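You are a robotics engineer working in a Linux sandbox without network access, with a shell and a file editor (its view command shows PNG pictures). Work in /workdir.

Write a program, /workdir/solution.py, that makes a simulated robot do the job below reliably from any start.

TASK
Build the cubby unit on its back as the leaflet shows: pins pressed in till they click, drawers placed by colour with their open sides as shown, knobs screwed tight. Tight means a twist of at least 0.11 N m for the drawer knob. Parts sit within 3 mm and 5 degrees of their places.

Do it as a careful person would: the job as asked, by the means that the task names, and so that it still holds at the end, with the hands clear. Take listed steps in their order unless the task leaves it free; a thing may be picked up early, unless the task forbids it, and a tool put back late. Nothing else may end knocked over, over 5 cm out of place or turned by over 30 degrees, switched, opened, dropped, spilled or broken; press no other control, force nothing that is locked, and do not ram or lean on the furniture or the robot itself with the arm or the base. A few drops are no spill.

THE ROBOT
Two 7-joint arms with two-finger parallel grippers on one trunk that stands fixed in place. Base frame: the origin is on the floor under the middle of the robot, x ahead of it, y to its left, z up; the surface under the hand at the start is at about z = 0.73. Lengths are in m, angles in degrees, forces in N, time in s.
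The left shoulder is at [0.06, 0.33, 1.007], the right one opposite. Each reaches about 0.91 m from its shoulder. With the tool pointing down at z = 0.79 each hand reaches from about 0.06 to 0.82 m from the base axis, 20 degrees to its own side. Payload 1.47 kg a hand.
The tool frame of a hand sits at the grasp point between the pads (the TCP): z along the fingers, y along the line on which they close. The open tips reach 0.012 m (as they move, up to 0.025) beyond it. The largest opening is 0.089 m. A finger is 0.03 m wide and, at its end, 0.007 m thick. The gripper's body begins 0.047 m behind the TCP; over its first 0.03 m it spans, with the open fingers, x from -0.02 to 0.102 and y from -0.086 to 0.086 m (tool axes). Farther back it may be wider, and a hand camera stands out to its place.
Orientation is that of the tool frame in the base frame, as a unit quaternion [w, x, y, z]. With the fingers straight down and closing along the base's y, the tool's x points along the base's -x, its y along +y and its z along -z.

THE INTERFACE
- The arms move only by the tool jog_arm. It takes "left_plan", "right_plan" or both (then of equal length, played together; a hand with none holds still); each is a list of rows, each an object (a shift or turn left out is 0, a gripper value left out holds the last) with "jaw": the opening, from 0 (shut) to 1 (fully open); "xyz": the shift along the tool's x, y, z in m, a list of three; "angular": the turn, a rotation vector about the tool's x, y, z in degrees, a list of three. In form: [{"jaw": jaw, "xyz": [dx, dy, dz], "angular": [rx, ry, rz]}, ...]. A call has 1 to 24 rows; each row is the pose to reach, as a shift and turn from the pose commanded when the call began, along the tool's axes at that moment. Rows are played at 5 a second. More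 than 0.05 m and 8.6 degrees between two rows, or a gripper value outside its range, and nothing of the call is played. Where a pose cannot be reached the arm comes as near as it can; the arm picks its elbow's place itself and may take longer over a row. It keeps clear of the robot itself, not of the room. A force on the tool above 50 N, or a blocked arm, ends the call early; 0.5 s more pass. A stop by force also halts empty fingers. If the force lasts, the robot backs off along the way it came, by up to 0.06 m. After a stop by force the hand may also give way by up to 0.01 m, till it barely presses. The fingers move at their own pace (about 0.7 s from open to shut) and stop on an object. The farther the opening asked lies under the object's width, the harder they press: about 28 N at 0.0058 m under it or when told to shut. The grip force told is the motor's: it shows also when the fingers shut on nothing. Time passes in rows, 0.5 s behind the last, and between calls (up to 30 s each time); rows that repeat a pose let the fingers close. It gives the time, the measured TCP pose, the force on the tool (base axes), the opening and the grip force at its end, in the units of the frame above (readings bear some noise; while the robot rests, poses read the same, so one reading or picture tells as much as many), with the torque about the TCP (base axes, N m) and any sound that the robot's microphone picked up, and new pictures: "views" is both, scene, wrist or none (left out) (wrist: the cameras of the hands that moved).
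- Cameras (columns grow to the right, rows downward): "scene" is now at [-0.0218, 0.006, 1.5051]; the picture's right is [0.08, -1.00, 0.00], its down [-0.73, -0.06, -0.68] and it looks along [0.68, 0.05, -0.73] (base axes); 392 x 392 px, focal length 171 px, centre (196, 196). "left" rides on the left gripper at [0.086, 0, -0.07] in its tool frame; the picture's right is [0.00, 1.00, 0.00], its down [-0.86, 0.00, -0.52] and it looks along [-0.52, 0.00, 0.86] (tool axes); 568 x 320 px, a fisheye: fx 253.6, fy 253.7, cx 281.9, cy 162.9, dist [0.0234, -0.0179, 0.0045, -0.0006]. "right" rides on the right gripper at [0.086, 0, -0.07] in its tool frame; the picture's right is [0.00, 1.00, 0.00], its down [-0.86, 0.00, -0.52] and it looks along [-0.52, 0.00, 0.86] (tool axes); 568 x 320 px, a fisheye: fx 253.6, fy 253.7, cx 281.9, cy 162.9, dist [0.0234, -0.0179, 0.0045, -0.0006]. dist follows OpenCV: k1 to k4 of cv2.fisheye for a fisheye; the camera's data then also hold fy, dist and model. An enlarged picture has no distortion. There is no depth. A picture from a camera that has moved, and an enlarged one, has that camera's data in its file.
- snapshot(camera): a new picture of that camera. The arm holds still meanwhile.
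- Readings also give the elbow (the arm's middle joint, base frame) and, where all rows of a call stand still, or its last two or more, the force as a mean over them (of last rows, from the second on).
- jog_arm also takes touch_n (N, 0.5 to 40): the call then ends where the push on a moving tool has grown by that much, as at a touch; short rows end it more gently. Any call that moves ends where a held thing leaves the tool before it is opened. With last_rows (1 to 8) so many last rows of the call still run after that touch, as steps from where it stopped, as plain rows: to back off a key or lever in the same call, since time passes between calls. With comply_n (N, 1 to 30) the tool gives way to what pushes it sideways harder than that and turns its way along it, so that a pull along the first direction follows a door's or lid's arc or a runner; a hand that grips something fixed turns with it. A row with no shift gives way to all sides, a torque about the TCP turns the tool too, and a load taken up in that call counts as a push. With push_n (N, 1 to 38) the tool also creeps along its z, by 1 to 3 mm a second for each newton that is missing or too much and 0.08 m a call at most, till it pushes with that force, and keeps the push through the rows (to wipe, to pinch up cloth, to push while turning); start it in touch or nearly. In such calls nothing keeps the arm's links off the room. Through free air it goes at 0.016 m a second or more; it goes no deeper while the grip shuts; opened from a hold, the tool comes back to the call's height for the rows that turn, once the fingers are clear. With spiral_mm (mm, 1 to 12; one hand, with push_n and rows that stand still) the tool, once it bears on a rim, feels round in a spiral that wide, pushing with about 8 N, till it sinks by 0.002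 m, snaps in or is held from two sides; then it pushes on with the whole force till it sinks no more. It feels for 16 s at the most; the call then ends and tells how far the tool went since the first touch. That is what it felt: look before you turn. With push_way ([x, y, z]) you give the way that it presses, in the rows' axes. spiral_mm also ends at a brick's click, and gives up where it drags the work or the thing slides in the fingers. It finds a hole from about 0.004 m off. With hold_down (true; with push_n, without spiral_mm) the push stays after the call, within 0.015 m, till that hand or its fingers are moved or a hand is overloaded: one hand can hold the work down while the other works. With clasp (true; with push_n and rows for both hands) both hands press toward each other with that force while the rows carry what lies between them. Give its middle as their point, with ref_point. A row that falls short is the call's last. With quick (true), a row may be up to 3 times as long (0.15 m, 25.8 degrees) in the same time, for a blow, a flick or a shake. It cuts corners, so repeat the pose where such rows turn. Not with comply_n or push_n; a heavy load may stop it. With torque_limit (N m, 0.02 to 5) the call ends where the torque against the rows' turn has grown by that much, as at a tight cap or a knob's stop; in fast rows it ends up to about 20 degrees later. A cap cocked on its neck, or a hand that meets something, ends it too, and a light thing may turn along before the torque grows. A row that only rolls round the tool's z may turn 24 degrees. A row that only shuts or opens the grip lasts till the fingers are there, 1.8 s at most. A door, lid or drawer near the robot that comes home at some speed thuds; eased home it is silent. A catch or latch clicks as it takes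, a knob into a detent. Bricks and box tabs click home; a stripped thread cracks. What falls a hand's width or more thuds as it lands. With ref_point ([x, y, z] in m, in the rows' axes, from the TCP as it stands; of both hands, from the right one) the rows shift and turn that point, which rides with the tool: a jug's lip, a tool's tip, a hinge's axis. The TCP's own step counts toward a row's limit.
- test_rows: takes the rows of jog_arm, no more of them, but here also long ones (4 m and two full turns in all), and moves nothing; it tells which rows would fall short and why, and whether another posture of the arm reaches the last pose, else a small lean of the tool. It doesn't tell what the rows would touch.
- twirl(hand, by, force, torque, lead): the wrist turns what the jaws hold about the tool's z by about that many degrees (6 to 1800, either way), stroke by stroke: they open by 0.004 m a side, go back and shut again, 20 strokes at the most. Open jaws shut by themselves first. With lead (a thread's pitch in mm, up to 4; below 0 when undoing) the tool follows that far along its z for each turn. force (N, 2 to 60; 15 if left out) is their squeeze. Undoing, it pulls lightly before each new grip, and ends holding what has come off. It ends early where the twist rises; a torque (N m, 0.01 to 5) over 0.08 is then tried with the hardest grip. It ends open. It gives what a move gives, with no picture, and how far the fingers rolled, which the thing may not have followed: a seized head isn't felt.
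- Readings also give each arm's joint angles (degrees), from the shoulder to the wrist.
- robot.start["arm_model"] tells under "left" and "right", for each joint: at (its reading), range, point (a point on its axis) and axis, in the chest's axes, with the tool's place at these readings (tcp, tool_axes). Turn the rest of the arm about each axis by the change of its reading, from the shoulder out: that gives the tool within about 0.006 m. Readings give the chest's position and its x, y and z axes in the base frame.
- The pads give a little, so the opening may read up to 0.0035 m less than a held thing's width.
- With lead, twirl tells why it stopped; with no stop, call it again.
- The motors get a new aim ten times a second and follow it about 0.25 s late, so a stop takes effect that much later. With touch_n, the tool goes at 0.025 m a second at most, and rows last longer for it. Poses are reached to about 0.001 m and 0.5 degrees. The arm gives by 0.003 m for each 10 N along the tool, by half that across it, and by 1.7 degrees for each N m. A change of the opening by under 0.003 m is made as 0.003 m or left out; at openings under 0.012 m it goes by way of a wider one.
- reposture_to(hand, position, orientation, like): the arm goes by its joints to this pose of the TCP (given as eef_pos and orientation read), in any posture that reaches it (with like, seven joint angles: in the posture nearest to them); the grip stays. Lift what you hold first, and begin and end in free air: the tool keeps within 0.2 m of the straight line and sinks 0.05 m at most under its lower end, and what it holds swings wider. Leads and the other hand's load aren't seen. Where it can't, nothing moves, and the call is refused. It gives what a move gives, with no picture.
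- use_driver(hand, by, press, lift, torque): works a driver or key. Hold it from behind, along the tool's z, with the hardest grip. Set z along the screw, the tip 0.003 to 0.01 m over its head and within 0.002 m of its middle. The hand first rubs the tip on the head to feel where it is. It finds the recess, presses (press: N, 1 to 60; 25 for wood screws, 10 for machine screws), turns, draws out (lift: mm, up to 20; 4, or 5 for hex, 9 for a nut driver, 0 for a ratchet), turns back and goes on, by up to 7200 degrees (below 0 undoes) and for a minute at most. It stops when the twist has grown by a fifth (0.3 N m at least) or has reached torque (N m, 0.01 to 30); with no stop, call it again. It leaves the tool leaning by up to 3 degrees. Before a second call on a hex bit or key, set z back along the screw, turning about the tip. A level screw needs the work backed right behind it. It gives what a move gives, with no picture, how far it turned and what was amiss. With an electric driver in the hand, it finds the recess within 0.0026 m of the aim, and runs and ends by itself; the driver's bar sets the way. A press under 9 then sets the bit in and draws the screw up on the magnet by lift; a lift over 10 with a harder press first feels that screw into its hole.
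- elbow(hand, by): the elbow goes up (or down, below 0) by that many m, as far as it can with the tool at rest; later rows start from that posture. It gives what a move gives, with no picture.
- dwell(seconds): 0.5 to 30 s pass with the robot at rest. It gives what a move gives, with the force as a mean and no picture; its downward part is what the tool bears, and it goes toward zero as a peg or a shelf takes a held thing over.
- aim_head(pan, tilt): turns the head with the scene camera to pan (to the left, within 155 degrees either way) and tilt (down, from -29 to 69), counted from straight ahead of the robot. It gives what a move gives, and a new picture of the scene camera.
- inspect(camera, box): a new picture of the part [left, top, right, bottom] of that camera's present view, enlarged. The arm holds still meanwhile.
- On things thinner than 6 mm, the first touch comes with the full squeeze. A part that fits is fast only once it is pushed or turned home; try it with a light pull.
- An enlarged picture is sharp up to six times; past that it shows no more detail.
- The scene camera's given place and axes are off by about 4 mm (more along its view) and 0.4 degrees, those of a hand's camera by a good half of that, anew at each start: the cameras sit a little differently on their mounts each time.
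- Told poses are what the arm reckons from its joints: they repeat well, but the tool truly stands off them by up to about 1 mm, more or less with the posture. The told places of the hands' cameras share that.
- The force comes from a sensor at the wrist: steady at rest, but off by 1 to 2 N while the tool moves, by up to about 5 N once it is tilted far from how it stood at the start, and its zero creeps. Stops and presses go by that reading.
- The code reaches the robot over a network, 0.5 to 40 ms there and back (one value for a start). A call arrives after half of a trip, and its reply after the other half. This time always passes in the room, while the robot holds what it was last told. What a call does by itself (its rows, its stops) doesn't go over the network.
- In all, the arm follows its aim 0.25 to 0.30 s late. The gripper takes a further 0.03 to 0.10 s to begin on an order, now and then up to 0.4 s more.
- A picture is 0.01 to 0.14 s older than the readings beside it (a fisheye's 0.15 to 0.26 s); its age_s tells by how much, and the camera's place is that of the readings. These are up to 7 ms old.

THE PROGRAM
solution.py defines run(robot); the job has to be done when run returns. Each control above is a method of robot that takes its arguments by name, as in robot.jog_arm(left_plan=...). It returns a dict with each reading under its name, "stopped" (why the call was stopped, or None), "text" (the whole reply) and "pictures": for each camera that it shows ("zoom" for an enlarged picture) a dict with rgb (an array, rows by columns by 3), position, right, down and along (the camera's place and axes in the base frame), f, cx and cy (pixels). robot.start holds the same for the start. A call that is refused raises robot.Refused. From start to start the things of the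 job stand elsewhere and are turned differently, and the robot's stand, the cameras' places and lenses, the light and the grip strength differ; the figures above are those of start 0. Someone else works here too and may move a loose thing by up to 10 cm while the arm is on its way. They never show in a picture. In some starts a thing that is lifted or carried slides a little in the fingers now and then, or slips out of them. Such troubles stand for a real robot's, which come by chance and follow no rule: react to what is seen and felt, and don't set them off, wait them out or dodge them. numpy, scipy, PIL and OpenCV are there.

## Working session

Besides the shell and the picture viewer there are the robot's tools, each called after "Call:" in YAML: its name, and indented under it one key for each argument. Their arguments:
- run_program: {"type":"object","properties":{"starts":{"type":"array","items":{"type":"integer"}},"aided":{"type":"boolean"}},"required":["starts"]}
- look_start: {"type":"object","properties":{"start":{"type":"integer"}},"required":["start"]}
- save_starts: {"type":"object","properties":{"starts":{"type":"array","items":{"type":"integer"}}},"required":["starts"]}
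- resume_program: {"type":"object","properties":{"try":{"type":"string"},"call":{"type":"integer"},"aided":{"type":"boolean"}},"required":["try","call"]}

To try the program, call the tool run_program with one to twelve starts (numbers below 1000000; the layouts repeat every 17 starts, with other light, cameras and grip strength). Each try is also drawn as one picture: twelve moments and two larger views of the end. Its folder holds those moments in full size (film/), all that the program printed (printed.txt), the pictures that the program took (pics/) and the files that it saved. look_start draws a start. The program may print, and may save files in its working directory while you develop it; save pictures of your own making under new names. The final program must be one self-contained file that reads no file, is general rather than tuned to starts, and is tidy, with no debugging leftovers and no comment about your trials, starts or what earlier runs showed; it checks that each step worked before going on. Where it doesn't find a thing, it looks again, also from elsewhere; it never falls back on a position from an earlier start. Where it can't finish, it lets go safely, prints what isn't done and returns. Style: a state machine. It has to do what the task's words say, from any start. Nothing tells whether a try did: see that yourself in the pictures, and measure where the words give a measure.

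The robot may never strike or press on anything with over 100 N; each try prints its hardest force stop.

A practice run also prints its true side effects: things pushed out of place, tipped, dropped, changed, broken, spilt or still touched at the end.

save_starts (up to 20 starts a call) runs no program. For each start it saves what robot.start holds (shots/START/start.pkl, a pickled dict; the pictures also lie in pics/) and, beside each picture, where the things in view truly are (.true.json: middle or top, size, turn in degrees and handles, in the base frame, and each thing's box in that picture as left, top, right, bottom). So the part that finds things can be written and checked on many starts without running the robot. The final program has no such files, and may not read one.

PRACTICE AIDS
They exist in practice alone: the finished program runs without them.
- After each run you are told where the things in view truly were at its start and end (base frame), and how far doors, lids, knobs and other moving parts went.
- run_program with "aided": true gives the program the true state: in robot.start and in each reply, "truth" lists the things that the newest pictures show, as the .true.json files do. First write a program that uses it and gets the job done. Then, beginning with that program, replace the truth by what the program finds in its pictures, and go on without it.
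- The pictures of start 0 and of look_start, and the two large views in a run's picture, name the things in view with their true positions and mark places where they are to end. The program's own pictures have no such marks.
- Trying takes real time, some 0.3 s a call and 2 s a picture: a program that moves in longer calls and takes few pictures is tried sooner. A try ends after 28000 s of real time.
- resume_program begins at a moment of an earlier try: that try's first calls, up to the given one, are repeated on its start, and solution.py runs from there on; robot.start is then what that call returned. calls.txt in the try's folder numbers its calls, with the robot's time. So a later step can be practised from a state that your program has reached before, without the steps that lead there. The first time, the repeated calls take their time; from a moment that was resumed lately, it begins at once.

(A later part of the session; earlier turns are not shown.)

```bash
cd /workdir && ls && wc -l parts/*.py && cat build.sh && cat parts/00_head.py parts/10_shapes.py
```

```text
base.py
build.sh
dbg.py
dev.py
e1.py
e2.py
e3.py
ed.py
ev.sh
ex.py
ex2.py
inhand.py
lg.sh
log.txt
m1.py
m2.py
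m3.py
m4.py
m5.py
m6.py
m7.py
mkres.py
mont.py
off.py
parts
parts_015
pics
runs
shots
solution.py
start0
sum1.py
t1.py
t10.py
t11.py
t12.py
t13.py
t14.py
t15.py
t16.py
t17.py
t18.py
t19.py
t2.py
t20.py
t21.py
t22.py
t23.py
t24.py
t25.py
t26.py
t27.py
t28.py
t29.py
t3.py
t30.py
t31.py
t32.py
t4.py
t5.py
t6.py
t7.py
t8.py
t9.py
tmp
tools.py
vis0.py
   189 parts/00_head.py
   190 parts/10_shapes.py
   214 parts/20_rig.py
   440 parts/30_vision.py
    34 parts/35_eyes.py
   228 parts/40_world.py
   126 parts/45_plan.py
   597 parts/50_job.py
  2018 total
#!/bin/sh
# build.sh final | build.sh STOP_AT
cd /workdir; cat parts/*.py > solution.py
if [ "$1" != final ]; then cat dbg.py >> solution.py; echo "STOP_AT = ${1:-100}" >> solution.py; fi
python3 -c "import solution"
"""Builds the cubby unit on its back panel as the leaflet shows.

Poses are 4 x 4 matrices in the base frame, lengths are in m, angles in degrees.
The unit's frame lies in the middle of the back panel's upper face.
"""
import itertools
import re
from collections import Counter, namedtuple
from contextlib import suppress
from enum import Enum, auto
from functools import cache, cached_property

import cv2
import numpy as np
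from numpy.linalg import inv, norm
from scipy import ndimage
from scipy.spatial.transform import Rotation

X, Y, Z = np.eye(3)


class Trouble(Exception):
    """A step did not go as it should."""


class OutOfReach(Trouble):
    """An arm cannot go the way that was planned for it."""


# ---------------------------------------------------------------- geometry

def shift(*offset):
    pose = np.eye(4)
    pose[:3, 3] = np.ravel(offset)
    return pose


def turn(axis, degrees=1.0):
    pose = np.eye(4)
    pose[:3, :3] = Rotation.from_rotvec(np.radians(degrees) * np.asarray(axis, float)).as_matrix()
    return pose


def raised(pose, height):
    return shift(0, 0, height) @ pose


def apply(pose, points):
    return np.asarray(points) @ pose[:3, :3].T + pose[:3, 3]


def unit(vector):
    return vector / np.maximum(norm(vector, axis=-1, keepdims=True), 1e-9)


def rotvec(pose):
    return Rotation.from_matrix(pose[:3, :3]).as_rotvec(degrees=True)


def bearing(vector):
    return np.degrees(np.arctan2(vector[..., 1], vector[..., 0]))


def angle_between(a, b):
    return np.degrees(np.arctan2(norm(np.cross(a, b), axis=-1), (a * b).sum(-1)))


def wrapped(degrees):
    return (degrees + 180) % 360 - 180


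def frame(origin, y_axis, z_axis):
    """The pose with this z axis whose y axis is as near to the given one as can be."""
    z_axis = unit(np.asarray(z_axis, float))
    x_axis = unit(np.cross(y_axis, z_axis))
    pose = shift(origin)
    pose[:3, :3] = np.column_stack([x_axis, np.cross(z_axis, x_axis), z_axis])
    return pose


def apart(a, b, lever=0.05):
    """How far poses differ, with a turn counted as the way that it makes at the end of the lever."""
    return norm((a - b)[..., :3, :], axis=-2) @ [lever / 2, lever / 2, lever / 2, 1]


def moved(pose, step, axes):
    """The pose after a step of shift and turn that is told in the given axes."""
    return axes @ shift(step[:3]) @ turn(step[3:]) @ inv(axes) @ pose


class Table:
    """Arrays with one row for each item."""

    def __init__(self, *columns):
        self.columns = columns

    def __len__(self):
        return len(self.columns[0])

    def __add__(self, other):
        return type(self)(*map(np.concatenate, zip(self.columns, other.columns)))

    def __radd__(self, _):
        return self

    def __getitem__(self, which):
        return type(self)(*(column[which] for column in self.columns))


class Solids(Table):
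    """A set of boxes and of cylinders round their own z axis."""

    def __init__(self, *columns):
        super().__init__(*columns)
        self.centre, self.axes, self.half, self.is_round = columns

    @classmethod
    def of(cls, *spans, is_round=False):
        """Each span is (x from, x to, y from, y to, z from, z to)."""
        spans = np.array(spans, float).reshape(-1, 3, 2)
        count = len(spans)
        return cls(spans.mean(2), np.tile(np.eye(3), (count, 1, 1)),
                   abs(spans[..., 1] - spans[..., 0]) / 2, np.full(count, is_round))

    @classmethod
    def rod(cls, radius, low, high):
        return cls.of((-radius, radius, -radius, radius, low, high), is_round=True)

    def at(self, poses):
        """These solids at a pose, or at each of several poses."""
        poses = np.reshape(poses, (-1, 1, 4, 4))
        centres = (poses[..., :3, :3] @ self.centre[..., None])[..., 0] + poses[..., :3, 3]
        return Solids(centres.reshape(-1, 3), (poses[..., :3, :3] @ self.axes).reshape(-1, 3, 3),
                      np.tile(self.half, (len(poses), 1)), np.tile(self.is_round, len(poses)))

    def extent(self, directions):
        """How far each solid reaches from its centre along its (solids, ..., 3) directions."""
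        local = abs(directions.reshape(len(self), -1, 3) @ self.axes) * self.half[:, None]
        across = np.where(self.is_round[:, None], np.hypot(local[..., 0], local[..., 1]),
                          local[..., 0] + local[..., 1])
        return (across + local[..., 2]).reshape(directions.shape[:-1])

    def bounds(self):
        extent = self.extent(np.tile(np.eye(3), (len(self), 1, 1)))
        return self.centre - extent, self.centre + extent

    def bottom(self):
        return self.bounds()[0][:, 2].min()

    def gaps(self, poses, other, sweeps=np.zeros(3), horizon=0.012):
        """At each pose, the least gap to the other solids on the way of its sweep; the horizon at most."""
        gaps = np.full(len(poses), horizon)
        sweeps = np.broadcast_to(sweeps, (len(poses), 3))
        other_low, other_high = other.bounds()
        for first in range(0, len(poses), 200):
            own = self.at(poses[first:first + 200])
            sweep = np.repeat(sweeps[first:first + 200], len(self), 0)
            low, high = own.bounds()
            low, high = low + np.minimum(sweep, 0) - horizon, high + np.maximum(sweep, 0) + horizon
            near = np.nonzero(((low.min(0) < other_high) & (high.max(0) > other_low)).all(1))[0]
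            i, j = np.nonzero(((low[:, None] < other_high[near]) & (high[:, None] > other_low[near])).all(2))
            if len(i):
                np.minimum.at(gaps, first + i // len(self), own[i].separations(other[near[j]], sweep[i]))
        return gaps

    def gap(self, other):
        return self.gaps(np.eye(4)[None], other)[0]

    def separations(self, other, sweeps):
        """The widest gap along any parting axis between each swept solid and its counterpart."""
        between = other.centre - self.centre - sweeps / 2
        own, theirs = self.axes.transpose(0, 2, 1), other.axes.transpose(0, 2, 1)
        axes = unit(np.concatenate([own, theirs, np.cross(own[:, :, None], theirs[:, None]).reshape(-1, 9, 3),
                                    np.cross(own, sweeps[:, None]), (between * [1, 1, 0])[:, None]], 1))
        gaps = (abs(axes @ between[..., None]) - abs(axes @ sweeps[..., None]) / 2)[..., 0]
        return np.where(norm(axes, axis=2) > 0.5, gaps - self.extent(axes) - other.extent(axes), -1).max(1)

    def hide(self, eye, points, grown=-0.0004):
        """Which points lie behind or in these solids, seen from the eye."""
        sight = unit(points.mean(0) - eye)
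        spread = norm(np.cross(points - eye, sight), axis=1).max()
        near = self[norm(np.cross(self.centre - eye, sight), axis=1) < spread + norm(self.half, axis=1)]
        half = near.half * np.where(near.is_round[:, None], [0.7, 0.7, 1], 1) + grown
        start = np.einsum('ni,nij->nj', eye - near.centre, near.axes)[:, None]
        way = (points - eye) @ near.axes
        way = np.where(abs(way) < 1e-9, 1e-9, way)
        first, second = (-half[:, None] - start) / way, (half[:, None] - start) / way
        enter, leave = np.minimum(first, second).max(2), np.maximum(first, second).min(2)
        return ((enter < leave) & (enter < 1) & (leave > 0)).any(0)


# ---------------------------------------------------------------- the kit

BOARD, HEIGHT, SLOT, TENON = 0.012, 0.07, 0.0128, 0.008
KNOB_WIDTH, KNOB_LENGTH = 0.024, 0.022
TABLE_HEIGHT = 0.73
MAT_LEVEL, TABLE_LEVEL = -0.012, -0.024
COLOURS = ('wood', 'beech', 'black', 'mat', 'white', 'brass', 'red', 'yellow', 'green', 'blue')
# The finger tips reach past a grip's point by its bite. A makeshift grip serves only to put a part elsewhere.
Grip = namedtuple('Grip', 'point axis width cost bite', defaults=[0.0045])
MAKESHIFT = 12


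class Marks(Table):
    """What a camera sees of a thing: points on its edges, and coloured points on its faces.

    A mark has a point, the edge's direction and the normals of the two faces that meet there,
    the radius by which the edge is eased, and a tag: EDGE, OUTLINE or the index of a colour.
    """

    EDGE, OUTLINE = -1, -2

    def __init__(self, *columns):
        super().__init__(*columns)
        self.point, self.way, self.first, self.second, self.radius, self.tag = columns

    @classmethod
    def along(cls, start, end, first, second, radius, tag, step):
        count = max(1, round(norm(end - start) / step))
        points = start + (np.arange(count)[:, None] + 0.5) / count * (end - start)
        return cls(points, *(np.repeat([value], count, 0)
                             for value in (unit(end - start), first, second, radius, tag)))

    @classmethod
    def paint(cls, start, end, normal, colour, step):
        return cls.along(np.array(start), np.array(end), normal, normal, 0.0, COLOURS.index(colour), step)

    @classmethod
    def prism(cls, outline, low, high, wall, cap, radius=0.0, step=0.004):
        """An anticlockwise outline, drawn out along z."""
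        corners = np.array([(x, y, 0) for x, y in outline])
        ends = np.roll(corners, -1, 0)
        normals = np.cross(unit(ends - corners), Z)
        marks = []
        for start, end, normal, before in zip(corners, ends, normals, np.roll(normals, 1, 0)):
            marks.append(cls.along(start + low * Z, start + high * Z, before, normal, radius, cls.EDGE, step))
            for level, side, share in ((low, -Z, 0.3), (high, Z, 0.7)):
                marks.append(cls.along(start + level * Z, end + level * Z, normal, side, radius, cls.EDGE, step))
                band, inset = (low + share * (high - low)) * Z, level * Z - 0.004 * normal
                marks.append(cls.paint(start + band, end + band, normal, wall, 4 * step))
                marks.append(cls.paint(start + inset, end + inset, side, cap, 3 * step))
        return sum(marks)

    @classmethod
    def hole(cls, radius):
        """The rim of a hole that goes down from the origin."""
        rim = cls.along(radius * X - 1e-5 * Y, radius * X + 1e-5 * Y, Z, Z, 0.0, cls.EDGE, 1)
        return sum(rim.at(turn(Z, degrees)) for degrees in range(0, 360, 15))

    @classmethod
    def lathe(cls, profile, colour):
        """A profile of radii and heights, from the top down, turned round z."""
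        points = np.array([(radius, 0, z) for radius, z in profile])
        normals = np.cross(unit(np.diff(points, axis=0)), Y)
        marks = []
        for k, (start, end, normal) in enumerate(zip(points, points[1:], normals)):
            if k and np.cross(normals[k - 1], normal) @ Y > 0:
                tag = cls.EDGE if max(abs(normals[k - 1:k + 1, 2])) > 0.99 else cls.OUTLINE
                marks.append(cls.along(start - 1e-5 * Y, start + 1e-5 * Y, normals[k - 1], normal, 0.0, tag, 1))
            if abs(start[2] - end[2]) > 0.004:
                marks.append(cls.along(start, end, *(apply(turn(Z, side), normal) for side in (-7.5, 7.5)),
                                       0.0, cls.OUTLINE, 0.002))
            if norm(end - start) > 0.005:
                marks.append(cls.paint(start, end, normal, colour, 0.015))
        return sum(sum(marks).at(turn(Z, degrees)) for degrees in range(0, 360, 15))

    def at(self, pose):
        turned = (column @ pose[:3, :3].T for column in (self.way, self.first, self.second))
        return Marks(apply(pose, self.point), *turned, self.radius, self.tag)

    def some(self, count):
        return self[np.random.default_rng(0).permutation(len(self))[:count]]


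def rectangle(half_x, half_y):
    return [(-half_x, -half_y), (half_x, -half_y), (half_x, half_y), (-half_x, half_y)]


class Shape:
    """A kind of thing. Its frame lies in the middle of its body's top.

    Its pegs go into other things, and its seats are the points of its top that take other things.
    Its flips are the motions that turn it upside down and yet leave its outline much the same.
    """

    def __init__(self, name, size, body, marks, pegs=None, grips=(), turns=(0,), seats=((0, 0, 0),), flips=()):
        self.name, self.size, self.grips, self.seats, self.flips = name, np.array(size), grips, seats, flips
        self.body, self.solids = body, body + pegs if pegs else body
        self.symmetry = [turn(Z, degrees) for degrees in turns]
        self.is_round = len(turns) > 2
        self.middle = -Z * size[2] / 2
        self.marks = marks
        self.sample, self.sketch = (marks[marks.tag < 0].some(count * (8 if self.is_round else 3))
                                    + marks[marks.tag >= 0].some(count) for count in (48, 16))


def board(name, length, face, notches=(), slots=(), tenons=()):
    """A board on edge, with notches from above, slots from below and tenons."""
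    def steps(level, places, width, rise):
        return [(x + side * width / 2, level + up * rise)
                for x in places for side, up in ((-1, 0), (-1, 1), (1, 1), (1, 0))]

    end, half = length / 2, BOARD / 2
    lower = steps(-HEIGHT, slots, SLOT, 0.046) + steps(-HEIGHT, tenons, 0.024, -TENON)
    outline = [(-end, -HEIGHT), *lower, (end, -HEIGHT), (end, 0), *steps(0, notches, SLOT, -0.024)[::-1], (-end, 0)]
    cuts = [-end, *(x + side * SLOT / 2 for x in notches + slots for side in (-1, 1)), end]
    body = Solids.of((-end, end, -half, half, -0.024 if slots else -HEIGHT, -0.024 if notches else 0),
                     *((a, b, -half, half, -HEIGHT, 0) for a, b in zip(cuts[::2], cuts[1::2]) if len(cuts) > 2))
    pegs = Solids.of(*((x - 0.012, x + 0.012, -half, half, -HEIGHT - TENON, -HEIGHT) for x in tenons))
    marks = Marks.prism(outline, -half, half, 'wood', face, 0.002).at(turn(X, 90))
    seats = [(x, 0, 0) for x in slots]
    marks = sum([marks, *(Marks.hole(0.0033).at(shift(seat)) for seat in seats)])
    places = (0, -0.035, 0.035, -0.064, 0.064) if length > 0.1 else (0,)
    grips = [Grip((x, 0, z), Y, BOARD, abs(x) * 30 + cost) for x in places
             for z, cost in ((-0.036, 0), (-0.02, 1.5), (-0.007, 4), (-0.0005, 7))]
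    if length > 0.1:
        across, along, width, points = Z, X, HEIGHT, [(x, 0, -HEIGHT / 2) for x in (0, -0.064, 0.064)]
    else:
        across, along, width, points = X, Z, length, [(0, 0, z) for z in (-0.012, -0.035, -0.058)]
    grips += [Grip(point, apply(turn(along, skew), across), width, cost + abs(point[0]) * 10, bite)
              for point in points
              for skew, cost, bite in ((0, 1, 0.0045), (0, 5, -0.0005), (-22, MAKESHIFT, 0.012), (22, MAKESHIFT, 0.012))]
    return Shape(name, (length, BOARD, HEIGHT), body, marks, pegs, grips, (0, 180), seats,
                 [shift(0, 0, -HEIGHT) @ turn(X, 180)])


def drawer(colour):
    """A drawer on its back end: the front with its stud is on top, the open side faces -y."""
    x, y = 0.0265, 0.025
    body = Marks.prism(rectangle(x, y), -0.08, -0.008, 'beech', 'beech')
    front = Marks.prism(rectangle(x - 0.008, y - 0.008), -0.008, 0, colour, colour)
    marks = (body[(body.tag < 0) | (body.first @ Y > -0.5)] + front[front.tag >= 0]
             + Marks.prism(rectangle(x, y), -0.008, 0, colour, colour))
    grips = [Grip((0, 0, -0.0095), X, 2 * x, 0)]
    grips += [Grip((0, side * 0.017, z), X, 2 * x, 1) for side in (-1, 1) for z in (-0.008, -0.072)]
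    grips += [Grip((side * 0.018, 0, z), Y, 2 * y, 2) for side in (-1, 1) for z in (-0.006, -0.074)]
    return Shape(f'{colour} drawer', (2 * x, 2 * y, 0.08), Solids.of((-x, x, -y, y, -0.08, 0)), marks,
                 Solids.rod(0.003, 0, 0.009), grips)


def turned_part(name, colour, body, pegs, profile):
    """A round part that is held by its head; the profile is in mm."""
    profile = np.array([(0, 0), *profile, (0, profile[-1][1])]) / 1000
    width = 2 * profile[:, 0].max()
    grips = [Grip((0, 0, -0.012), Y, width, 0), Grip((0, 0, -0.006), Y, width, 0.7)]
    return Shape(name, (width, width, 0.012), body, Marks.lathe(profile, colour), pegs, grips, range(0, 360, 30),
                 flips=[] if pegs else [shift(0, 0, profile[-1, 1]) @ turn(X, 180)])


def back_panel():
    x, y = 0.088, 0.125
    solids = Solids.of((-x, x, -y, y, -BOARD, 0))
    marks = Marks.prism(rectangle(x, y), -BOARD, 0, 'wood', 'wood')
    marks = marks[(marks.second @ Z > 0.5) & (np.minimum(*(abs(marks.point[:, :2]) - (x, y)).T) < -0.008)]
    mortise = Marks.prism(rectangle(0.0124, SLOT / 2), -BOARD, 0, 'wood', 'wood')
    mortise = mortise[(mortise.second @ Z > 0.5) & (mortise.tag < 0)]
    for place in (*itertools.product((-0.032, 0.032), (-0.1, -0.1 / 3, 0.1)), (0.032, 0.1 / 3)):
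        marks += mortise.at(shift(*place, 0))
    around = Marks.prism(rectangle(x + 0.022, y + 0.022), -0.02, -BOARD, 'mat', 'mat', step=0.012)
    return Shape('back panel', (2 * x, 2 * y, BOARD), solids, marks + around[(around.first @ Z > 0.5)])


def block(name, size, colour, step=0.004):
    x, y, z = size
    return Shape(name, size, Solids.of((-x / 2, x / 2, -y / 2, y / 2, -z, 0)),
                 Marks.prism(rectangle(x / 2, y / 2), -z, 0, colour, colour, step=step), turns=(0, 180))


PANEL = back_panel()
SIDE = board('side panel', 0.176, 'black', notches=(-0.064, 0, 0.064), tenons=(-0.032, 0.032))
SHELF = board('shelf board', 0.25, 'wood', slots=(-0.1, 0.1))
DIVIDER = board('divider', 0.051, 'black', tenons=(0,))
PIN = turned_part('locking pin', 'brass', Solids.rod(0.008, -0.012, 0), Solids.rod(0.003, -0.048, -0.012),
                  [(6.5, 0), (8, -1.5), (8, -10.5), (6.5, -12), (3, -12), (3, -45), (2, -48)])
KNOB = turned_part('knob', 'beech', Solids.rod(0.012, -0.012, 0) + Solids.rod(0.009, -KNOB_LENGTH, -0.012), None,
                   [(9.9, 0), (12, -3), (12, -9), (9, -14), (9, -22)])
DRAWERS = {colour: drawer(colour) for colour in ('red', 'yellow', 'green', 'blue')}
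PIN_BLOCK = block('block', (0.17, 0.026, 0.026), 'beech')
LEAFLET = block('leaflet', (0.297, 0.42, 0.002), 'white', 0.01)
```

```bash
cd /workdir && cat parts/20_rig.py
```

```text
# ---------------------------------------------------------------- arms

FULL_OPENING = 0.0888
CAMERA = np.array([0.086, 0, -0.07])
FINGERS_DOWN = turn(Y, 180)


def tip_length(opening):
    """How far the finger tips reach beyond the TCP."""
    return np.interp(opening, [0, 0.0137, 0.0268, 0.04, 0.0532, 0.0708, FULL_OPENING],
                     [0.0243, 0.0255, 0.0254, 0.0242, 0.0227, 0.0186, 0.0124])


def fingers(opening, widest=None):
    """The room that the fingers take between two openings, in the tool frame."""
    widest = widest or opening
    inner, outer, tip, root = opening / 2, widest / 2, tip_length(opening), tip_length(widest) - 0.04
    one = np.array([(-0.015, 0.015, inner, inner + 0.007, root, tip),
                    (-0.015, 0.015, inner, outer + 0.007, root, tip_length(widest)),
                    (-0.009, 0.009, inner + 0.007, outer + 0.0145, root, tip - 0.008),
                    (-0.014, 0.014, inner + 0.003, outer + 0.021, root - 0.016, tip - 0.04),
                    (-0.014, 0.014, inner + 0.003, outer + 0.04, root - 0.045, tip - 0.052)])
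    return Solids.of(*one, *(one * [1, 1, -1, -1, 1, 1]))


PALM = Solids.of((-0.028, 0.028, -0.054, 0.054, -0.1, -0.045))
HAND = PALM + Solids.of((-0.04, 0.04, -0.054, 0.054, -0.2, -0.1), (-0.065, 0.065, -0.065, 0.065, -0.31, -0.2),
                        (-0.057, -0.03, -0.02, 0.02, -0.12, -0.076), (0.07, 0.104, -0.018, 0.018, -0.1, -0.055),
                        (0.03, 0.09, -0.008, 0.008, -0.125, -0.085))


class Rig:
    """The robot, its newest readings and its two arms."""

    def __init__(self, robot):
        self.robot = robot
        self.readings = dict(robot.start)
        self.arms = [Arm(self, side) for side in ('left', 'right')]

    def call(self, tool, **arguments):
        try:
            reply = getattr(self.robot, tool)(**arguments)
        except self.robot.Refused as refusal:
            raise Trouble(f'{tool} was refused: {refusal}') from refusal
        self.readings.update(reply)
        return reply

    def other(self, arm):
        return self.arms[arm is self.arms[0]]


class Arm:
    """One arm. It keeps track of the commanded pose, from which the rows count."""

    def __init__(self, rig, side):
        self.rig, self.side = rig, side
        model = rig.readings['arm_model'][side]
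        points, tool_z = np.array(model['point']), np.array(model['tool_axes'][2])
        wrist_to_tcp = np.array(model['tcp']) - points[5]
        self.shoulder = points[0] + rig.readings['chest position']
        self.length = norm(points[3] - points[0]) + norm(points[4] - points[3])
        self.hand_length = wrist_to_tcp @ tool_z
        self.wrist_offset = norm(np.cross(wrist_to_tcp, tool_z))
        self.roll_sense = -np.sign(np.dot(model['axis'][6], tool_z))
        self.outward = np.sign(self.shoulder[1])
        self.aim = self.pose
        self.mishaps = []

    def reading(self, name):
        return self.rig.readings[f'{self.side}_{name}']

    @property
    def pose(self):
        pose = shift(self.reading('eef_pos'))
        pose[:3, :3] = Rotation.from_quat(np.roll(self.reading('orientation'), -1)).as_matrix()
        return pose

    @property
    def opening(self):
        return self.reading('grip_width')

    @property
    def roll(self):
        """The last joint's angle, counted like the hand's turn about the vertical."""
        return self.roll_sense * self.reading('joint angles')[6]

    @property
    def wound_up(self):
        """Whether the shoulder has drifted far from the posture with the elbow on top."""
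        return abs(self.reading('joint angles')[2]) > 55

    @property
    def solids(self):
        """The room that the arm takes, with the limbs drawn generously."""
        joints = [self.shoulder, np.array(self.reading('elbow')), self.wrist(self.pose)]
        limbs = sum(Solids.rod(0.125, -0.08, norm(end - start) + 0.08).at(frame(start, X + Y, end - start))
                    for start, end in zip(joints, joints[1:]))
        return limbs + (HAND + fingers(self.opening)).at(self.pose)

    def wrist(self, poses):
        return poses[..., :3, 3] - self.hand_length * poses[..., :3, 2]

    def outreach(self, poses):
        return bearing(self.wrist(poses) - self.shoulder)

    def roll_for(self, poses, near=0.0):
        """The roll of the wrist that poses roughly take."""
        x, z = poses[..., :3, 0], poses[..., :3, 2]
        heading = bearing(x + x[..., 2:] * (z - Z) / np.maximum(1 - z[..., 2:], 1e-6))
        return near + wrapped(heading - self.outreach(poses) - near)

    def effort(self, poses):
        """How awkward poses are for this arm; infinite where they are out of reach."""
        tool_z, to_wrist = poses[..., :3, 2], self.wrist(poses) - self.shoulder
        aside = norm(np.cross(to_wrist, tool_z), axis=-1)
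        slack = self.length - np.hypot((to_wrist * tool_z).sum(-1), aside - self.wrist_offset)
        roll = abs(self.roll_for(poses))
        effort = (np.maximum(0, 0.05 - slack) * 50 + np.maximum(0, roll - 115) / 15
                  + np.maximum(0, 0.24 - norm(to_wrist, axis=-1)) * 30 + (angle_between(-Z, tool_z) / 28) ** 2
                  + np.maximum(0, -self.outward * to_wrist[..., 1] - 0.4) * 12
                  + np.maximum(0, 0.3 - norm(self.wrist(poses)[..., :2], axis=-1)) * 60)
        for pose in self.mishaps:
            effort = effort + 8 * np.exp(-(apart(poses, pose, lever=0.15) / 0.11) ** 2)
        return np.where((slack < 0.008) | (roll > 155), np.inf, effort)

    def path(self, goals, step=0.048, degrees=8.3):
        """Rows along straight lines through the goals; the wrist turns the way that it is free to."""
        def lean(pose):
            return unit(np.cross(-Z, pose[:3, 2])) * angle_between(-Z, pose[:3, 2])

        rows, last = [], self.aim
        roll = self.roll_for(last, self.roll)
        for goal in goals:
            next_roll = self.roll_for(goal, roll if norm(rotvec(inv(last) @ goal)) < 15 else 0)
            start, end = last[:3, 3], goal[:3, 3]
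            heading = roll + self.outreach(last)
            swing = next_roll - roll + wrapped(self.outreach(goal) - self.outreach(last))
            count = int(np.ceil(max(norm(end - start) / step, 1e-6,
                                    1.1 * np.hypot(swing, norm(lean(goal) - lean(last))) / degrees)))
            for share in np.arange(1, count + 1) / count:
                rows.append(shift(start + share * (end - start)) @ turn(lean(last) + share * (lean(goal) - lean(last)))
                            @ turn(Z, heading + share * swing + 180) @ FINGERS_DOWN)
            last, roll = goal, next_roll
        return rows

    def plan(self, poses, opening=None):
        """The rows for these poses, as far as they stay within three quarters of a turn."""
        rows, last = [], np.zeros(3)
        for step in inv(self.aim) @ np.array(poses):
            last = min((rotvec(step) - whole * unit(rotvec(step)) for whole in (0, 360)),
                       key=lambda angles: norm(angles - last))
            if norm(last) > 270:
                break
            rows.append({'xyz': step[:3, 3].tolist(), 'angular': last.tolist()})
            if opening is not None:
                rows[-1]['jaw'] = float(np.clip(opening / FULL_OPENING, 0, 1))
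        return {f'{self.side}_plan': rows}

    def play(self, poses, opening=None, **options):
        """Plays rows until they end or a stop comes, and gives the last reply."""
        while True:
            batch, poses = poses[:20], poses[20:]
            reply = self.rig.call('jog_arm', **self.plan(batch, opening), **options)
            if "on the row's line" in (reply['stopped'] or ''):
                way = unit(batch[-1][:3, 3] - self.aim[:3, 3])
                self.aim = shift(way * (way @ (self.pose[:3, 3] - self.aim[:3, 3]))) @ self.aim
            else:
                self.aim = self.pose if reply['stopped'] else batch[-1]
            if reply['stopped'] or not poses:
                return reply

    def shortfall(self, goals):
        """The first pose on the way through these goals that the arm would not get to, if any."""
        poses = self.path(goals, step=0.3, degrees=45)[:17]
        found = re.search(r'fall short: row (\d+)', self.rig.call('test_rows', **self.plan(poses))['text'])
        return poses[int(found[1]) - 1] if found else None

    def move(self, *goals, opening=None, settle=0):
        """Goes through the goals in free air, with a beat at each corner, and learns how far its aim is off."""
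        way = [pose for goal in goals[:-1] for pose in (goal, goal)] + [goals[-1]] * (1 + settle)
        for _ in range(2):
            distance = apart(self.aim, goals[-1])
            reply = self.play(self.path(way), opening)
            lag, way = inv(goals[-1]) @ self.pose, [goals[-1]] * 2
            if reply['stopped']:
                raise Trouble(f'the {self.side} hand was stopped: {reply["stopped"]}')
            share = min(0.35 + 3 * distance + 150 * norm(lag[:3, 3]), 0.9)
            self.aim = goals[-1] @ shift(share * lag[:3, 3]) @ turn(rotvec(lag), 0.5 * share)
            if norm(lag[:3, 3]) < 0.004:
                return
        self.mishaps.append(goals[-1])
        raise OutOfReach(f'the {self.side} hand fell short')

    def reposture(self, goal):
        """Goes to a pose high up, with the elbow on top."""
        quaternion = np.roll(Rotation.from_matrix(goal[:3, :3]).as_quat(), 1)
        like = np.array([-self.outward * self.outreach(goal), 0, 0, 110, 0, 70, self.roll_sense * self.roll_for(goal)])
        self.rig.call('reposture_to', hand=self.side, position=goal[:3, 3].tolist(), orientation=quaternion.tolist(),
                      like=like.tolist())
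        self.aim = self.pose

    def feel(self, goal, force, step=0.005):
        """Creeps to the goal and stops at a touch."""
        return self.play(self.path([goal], step=step), touch_n=force)

    def jaws(self, opening):
        return self.play([self.aim], opening)

    def twirl(self, **options):
        reply = self.rig.call('twirl', hand=self.side, **options)
        self.aim = self.pose
        return reply
```

```bash
cd /workdir && cat parts/45_plan.py
```

```text
# ---------------------------------------------------------------- planning

SPREAD, LET_GO = 0.014, 0.007
STANDOFF = 0.075
DIRECT_ENOUGH, LAST_RESORT = 9, 50
Grasps = namedtuple('Grasps', 'tool width cost')
Leg = namedtuple('Leg', 'cost kind goal grasp')


@cache
def grasps_of(shape):
    """The ways to hold a shape: the tool's poses in its frame, the widths and what each costs."""
    rows = []
    for grip in shape.grips:
        axes = [spin[:3, :3] @ grip.axis for spin in shape.symmetry] if shape.is_round else [grip.axis, -grip.axis]
        tools = np.array([frame(grip.point, axis, X if axis[2] else -Z) @ turn(Y, tilt)
                          @ shift(aside, 0, grip.bite - tip_length(grip.width))
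                          for axis in axes for tilt in range(0, 360, 15) for aside in (0, -0.01, 0.01)])
        clear = (HAND + fingers(grip.width + 0.004)).gaps(tools, shape.solids) > 0.0015
        rows += [(tool, grip.width, grip.cost + 1.5 * (k % 3 > 0)) for k, tool in enumerate(tools) if clear[k]]
    return Grasps(*map(np.array, zip(*rows)))


def crowding(gaps):
    return np.where(gaps < 0.0005, np.inf, 2.5 * (1 - gaps / 0.012) ** 2)


def strains(arms, shape, poses, solids, spread=SPREAD, lean=62):
    """What it costs to take or to leave a part: by arm, by pose of the part and by grasp."""
    grasps = grasps_of(shape)
    tools = np.array(poses)[:, None] @ grasps.tool
    costs = np.array([np.maximum(arm.effort(tools), arm.effort(raised(tools, 0.1))) for arm in arms])
    costs[:, angle_between(-Z, tools[..., :3, 2]) > lean] = np.inf
    for width in set(grasps.width):
        hand = HAND + fingers(width, width + spread)
        which = np.isfinite(costs).any(0) & (grasps.width == width)
        gaps = hand.gaps(tools[which], solids, -STANDOFF * tools[which][:, :3, 2])
        gaps[gaps > 0] = np.minimum(gaps[gaps > 0], hand.gaps(tools[which][gaps > 0], solids, 0.1 * Z))
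        costs[:, which] += crowding(gaps)
    return costs


class Routes:
    """For each arm and grasp, the cheapest next leg of a held part's way to the place of a step.

    A leg goes to the place itself, to a free spot on the mat for a new grasp, or to the other hand.
    A part that the step does not take, or not while others lie on the unit, is just to be set aside.
    """

    def __init__(self, arms, world, step, part):
        self.arms, self.world, self.part, self.shape = arms, world, part, part.shape
        self.grasps, self.solids = grasps_of(part.shape), world.solids(part)
        self.legs = [[Leg(np.inf, None, None, None)] * len(self.grasps.cost) for _ in arms]
        self.unfit = np.where(self.grasps.cost < MAKESHIFT, 0, np.inf)
        self.is_wanted = part.shape is step.shape and step.part is None and set(world.strays()) <= {part}
        if self.is_wanted:
            rises, goals = zip(*((rise, raised(step.target @ symmetry, rise))
                                 for symmetry in self.shape.symmetry for rise in step.fit.rises))
            costs = strains(arms, self.shape, goals, self.solids, LET_GO, step.fit.lean)
            self.offer(State.FIT, goals, costs + 60 * np.array(rises)[:, None] + self.unfit)

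    def costs(self):
        return np.array([[leg.cost for leg in legs] for legs in self.legs])

    def offer(self, kind, goals, costs):
        """Takes over those goals that are cheaper than what is known; costs are by arm, goal and grasp."""
        for a, n in zip(*np.nonzero(costs.min(1) < self.costs())):
            self.legs[a][n] = Leg(costs[a, :, n].min(), kind, goals[costs[a, :, n].argmin()], None)

    def rests(self):
        """Poses in which the part may be set down: upright, or lying if it is not upright now."""
        upright = self.part.pose[2, 2] > 0.85
        attitudes = [np.eye(4)] * (self.shape is not PIN)
        if self.shape is PIN or not upright:
            attitudes += ([turn(Y, 83)] if self.shape.is_round
                          else [turn(X, 90), turn(X, -90)] if self.shape.size[1] == BOARD
                          else [turn(Y, 90) @ turn(Z, degrees) for degrees in (0, 90, 180, 270)])
        poses = [spot @ turn(Z, degrees) @ attitude @ shift(-self.shape.middle)
                 for spot in self.world.free_spots(self.part) for attitude in attitudes
                 for degrees in range(0, 360, 45 if attitude[2, 2] < 1 else 30)]
        mat = self.world.origin[2, 3] + MAT_LEVEL
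        poses = np.array([raised(pose, mat - self.shape.solids.at(pose).bottom()) for pose in poses])
        return poses[self.shape.solids.gaps(poses, self.solids[len(GROUND):]) > 0.006] if len(poses) else poses

    def allow_rests(self):
        """Adds legs to free spots; one from which no way on is known is the last resort."""
        rests = self.rests()
        if len(rests):
            costs = strains(self.arms, self.shape, rests, self.solids)
            for _ in range(3):
                rest_of_way = np.minimum(self.costs()[:, None], LAST_RESORT) * self.is_wanted
                onward = (costs + self.grasps.cost + rest_of_way).min((0, 2))
                self.offer(State.SET_DOWN, rests, costs + onward[:, None] + 6)

    def allow_handover(self, wanted):
        """Adds handovers in the air for the grasps that cost least by wanted."""
        poses = np.array([shift(0.45, 0, 1.08) @ turn(Z, a) @ turn(Y, b) @ turn(Z, c) @ shift(-self.shape.middle)
                          for a in range(0, 360, 30) for b in range(0, 181, 30) for c in range(0, 360, 30)])
        onward, (tools, widths, _) = self.costs() + self.grasps.cost, self.grasps

        def efforts(arm, which):
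            hands = poses[:, None] @ tools[which]
            return np.where(arm.outward * arm.wrist(hands)[..., 1] > 0.12, arm.effort(hands), np.inf)

        for a, (giver, taker) in enumerate(itertools.permutations(self.arms)):
            takes = np.argsort(onward[1 - a])[:150]
            takes = takes[widths[takes] == widths[takes[0]]]
            hand, taking = HAND + fingers(widths[takes[0]], widths[takes[0]] + SPREAD), efforts(taker, takes)
            for n in np.argsort(wanted[a])[:min(60, np.isfinite(wanted[a]).sum())]:
                giving = (HAND + fingers(widths[n], widths[n] + LET_GO)).at(tools[n])
                gaps = hand.gaps(tools[takes], giving, -STANDOFF * tools[takes, :3, 2])
                costs = (efforts(giver, [n]) + taking) / 2 + onward[1 - a, takes] + 3 * crowding(gaps - 0.003) + 8
                h, m = np.unravel_index(costs.argmin(), costs.shape)
                if costs[h, m] < self.legs[a][n].cost:
                    self.legs[a][n] = Leg(costs[h, m], State.HAND_OVER, poses[h], takes[m])

    def best(self, entry):
        """The cheapest total, arm and grasp, given what it costs to come to hold the part each way."""
        if (entry + self.costs()).min() > DIRECT_ENOUGH:
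            self.allow_rests()
        if (entry + self.costs()).min() > 2.5 * DIRECT_ENOUGH and not self.shape.is_round:
            self.allow_handover(entry + self.unfit)
        totals = entry + self.costs()
        return totals.min(), *np.unravel_index(totals.argmin(), totals.shape)
```

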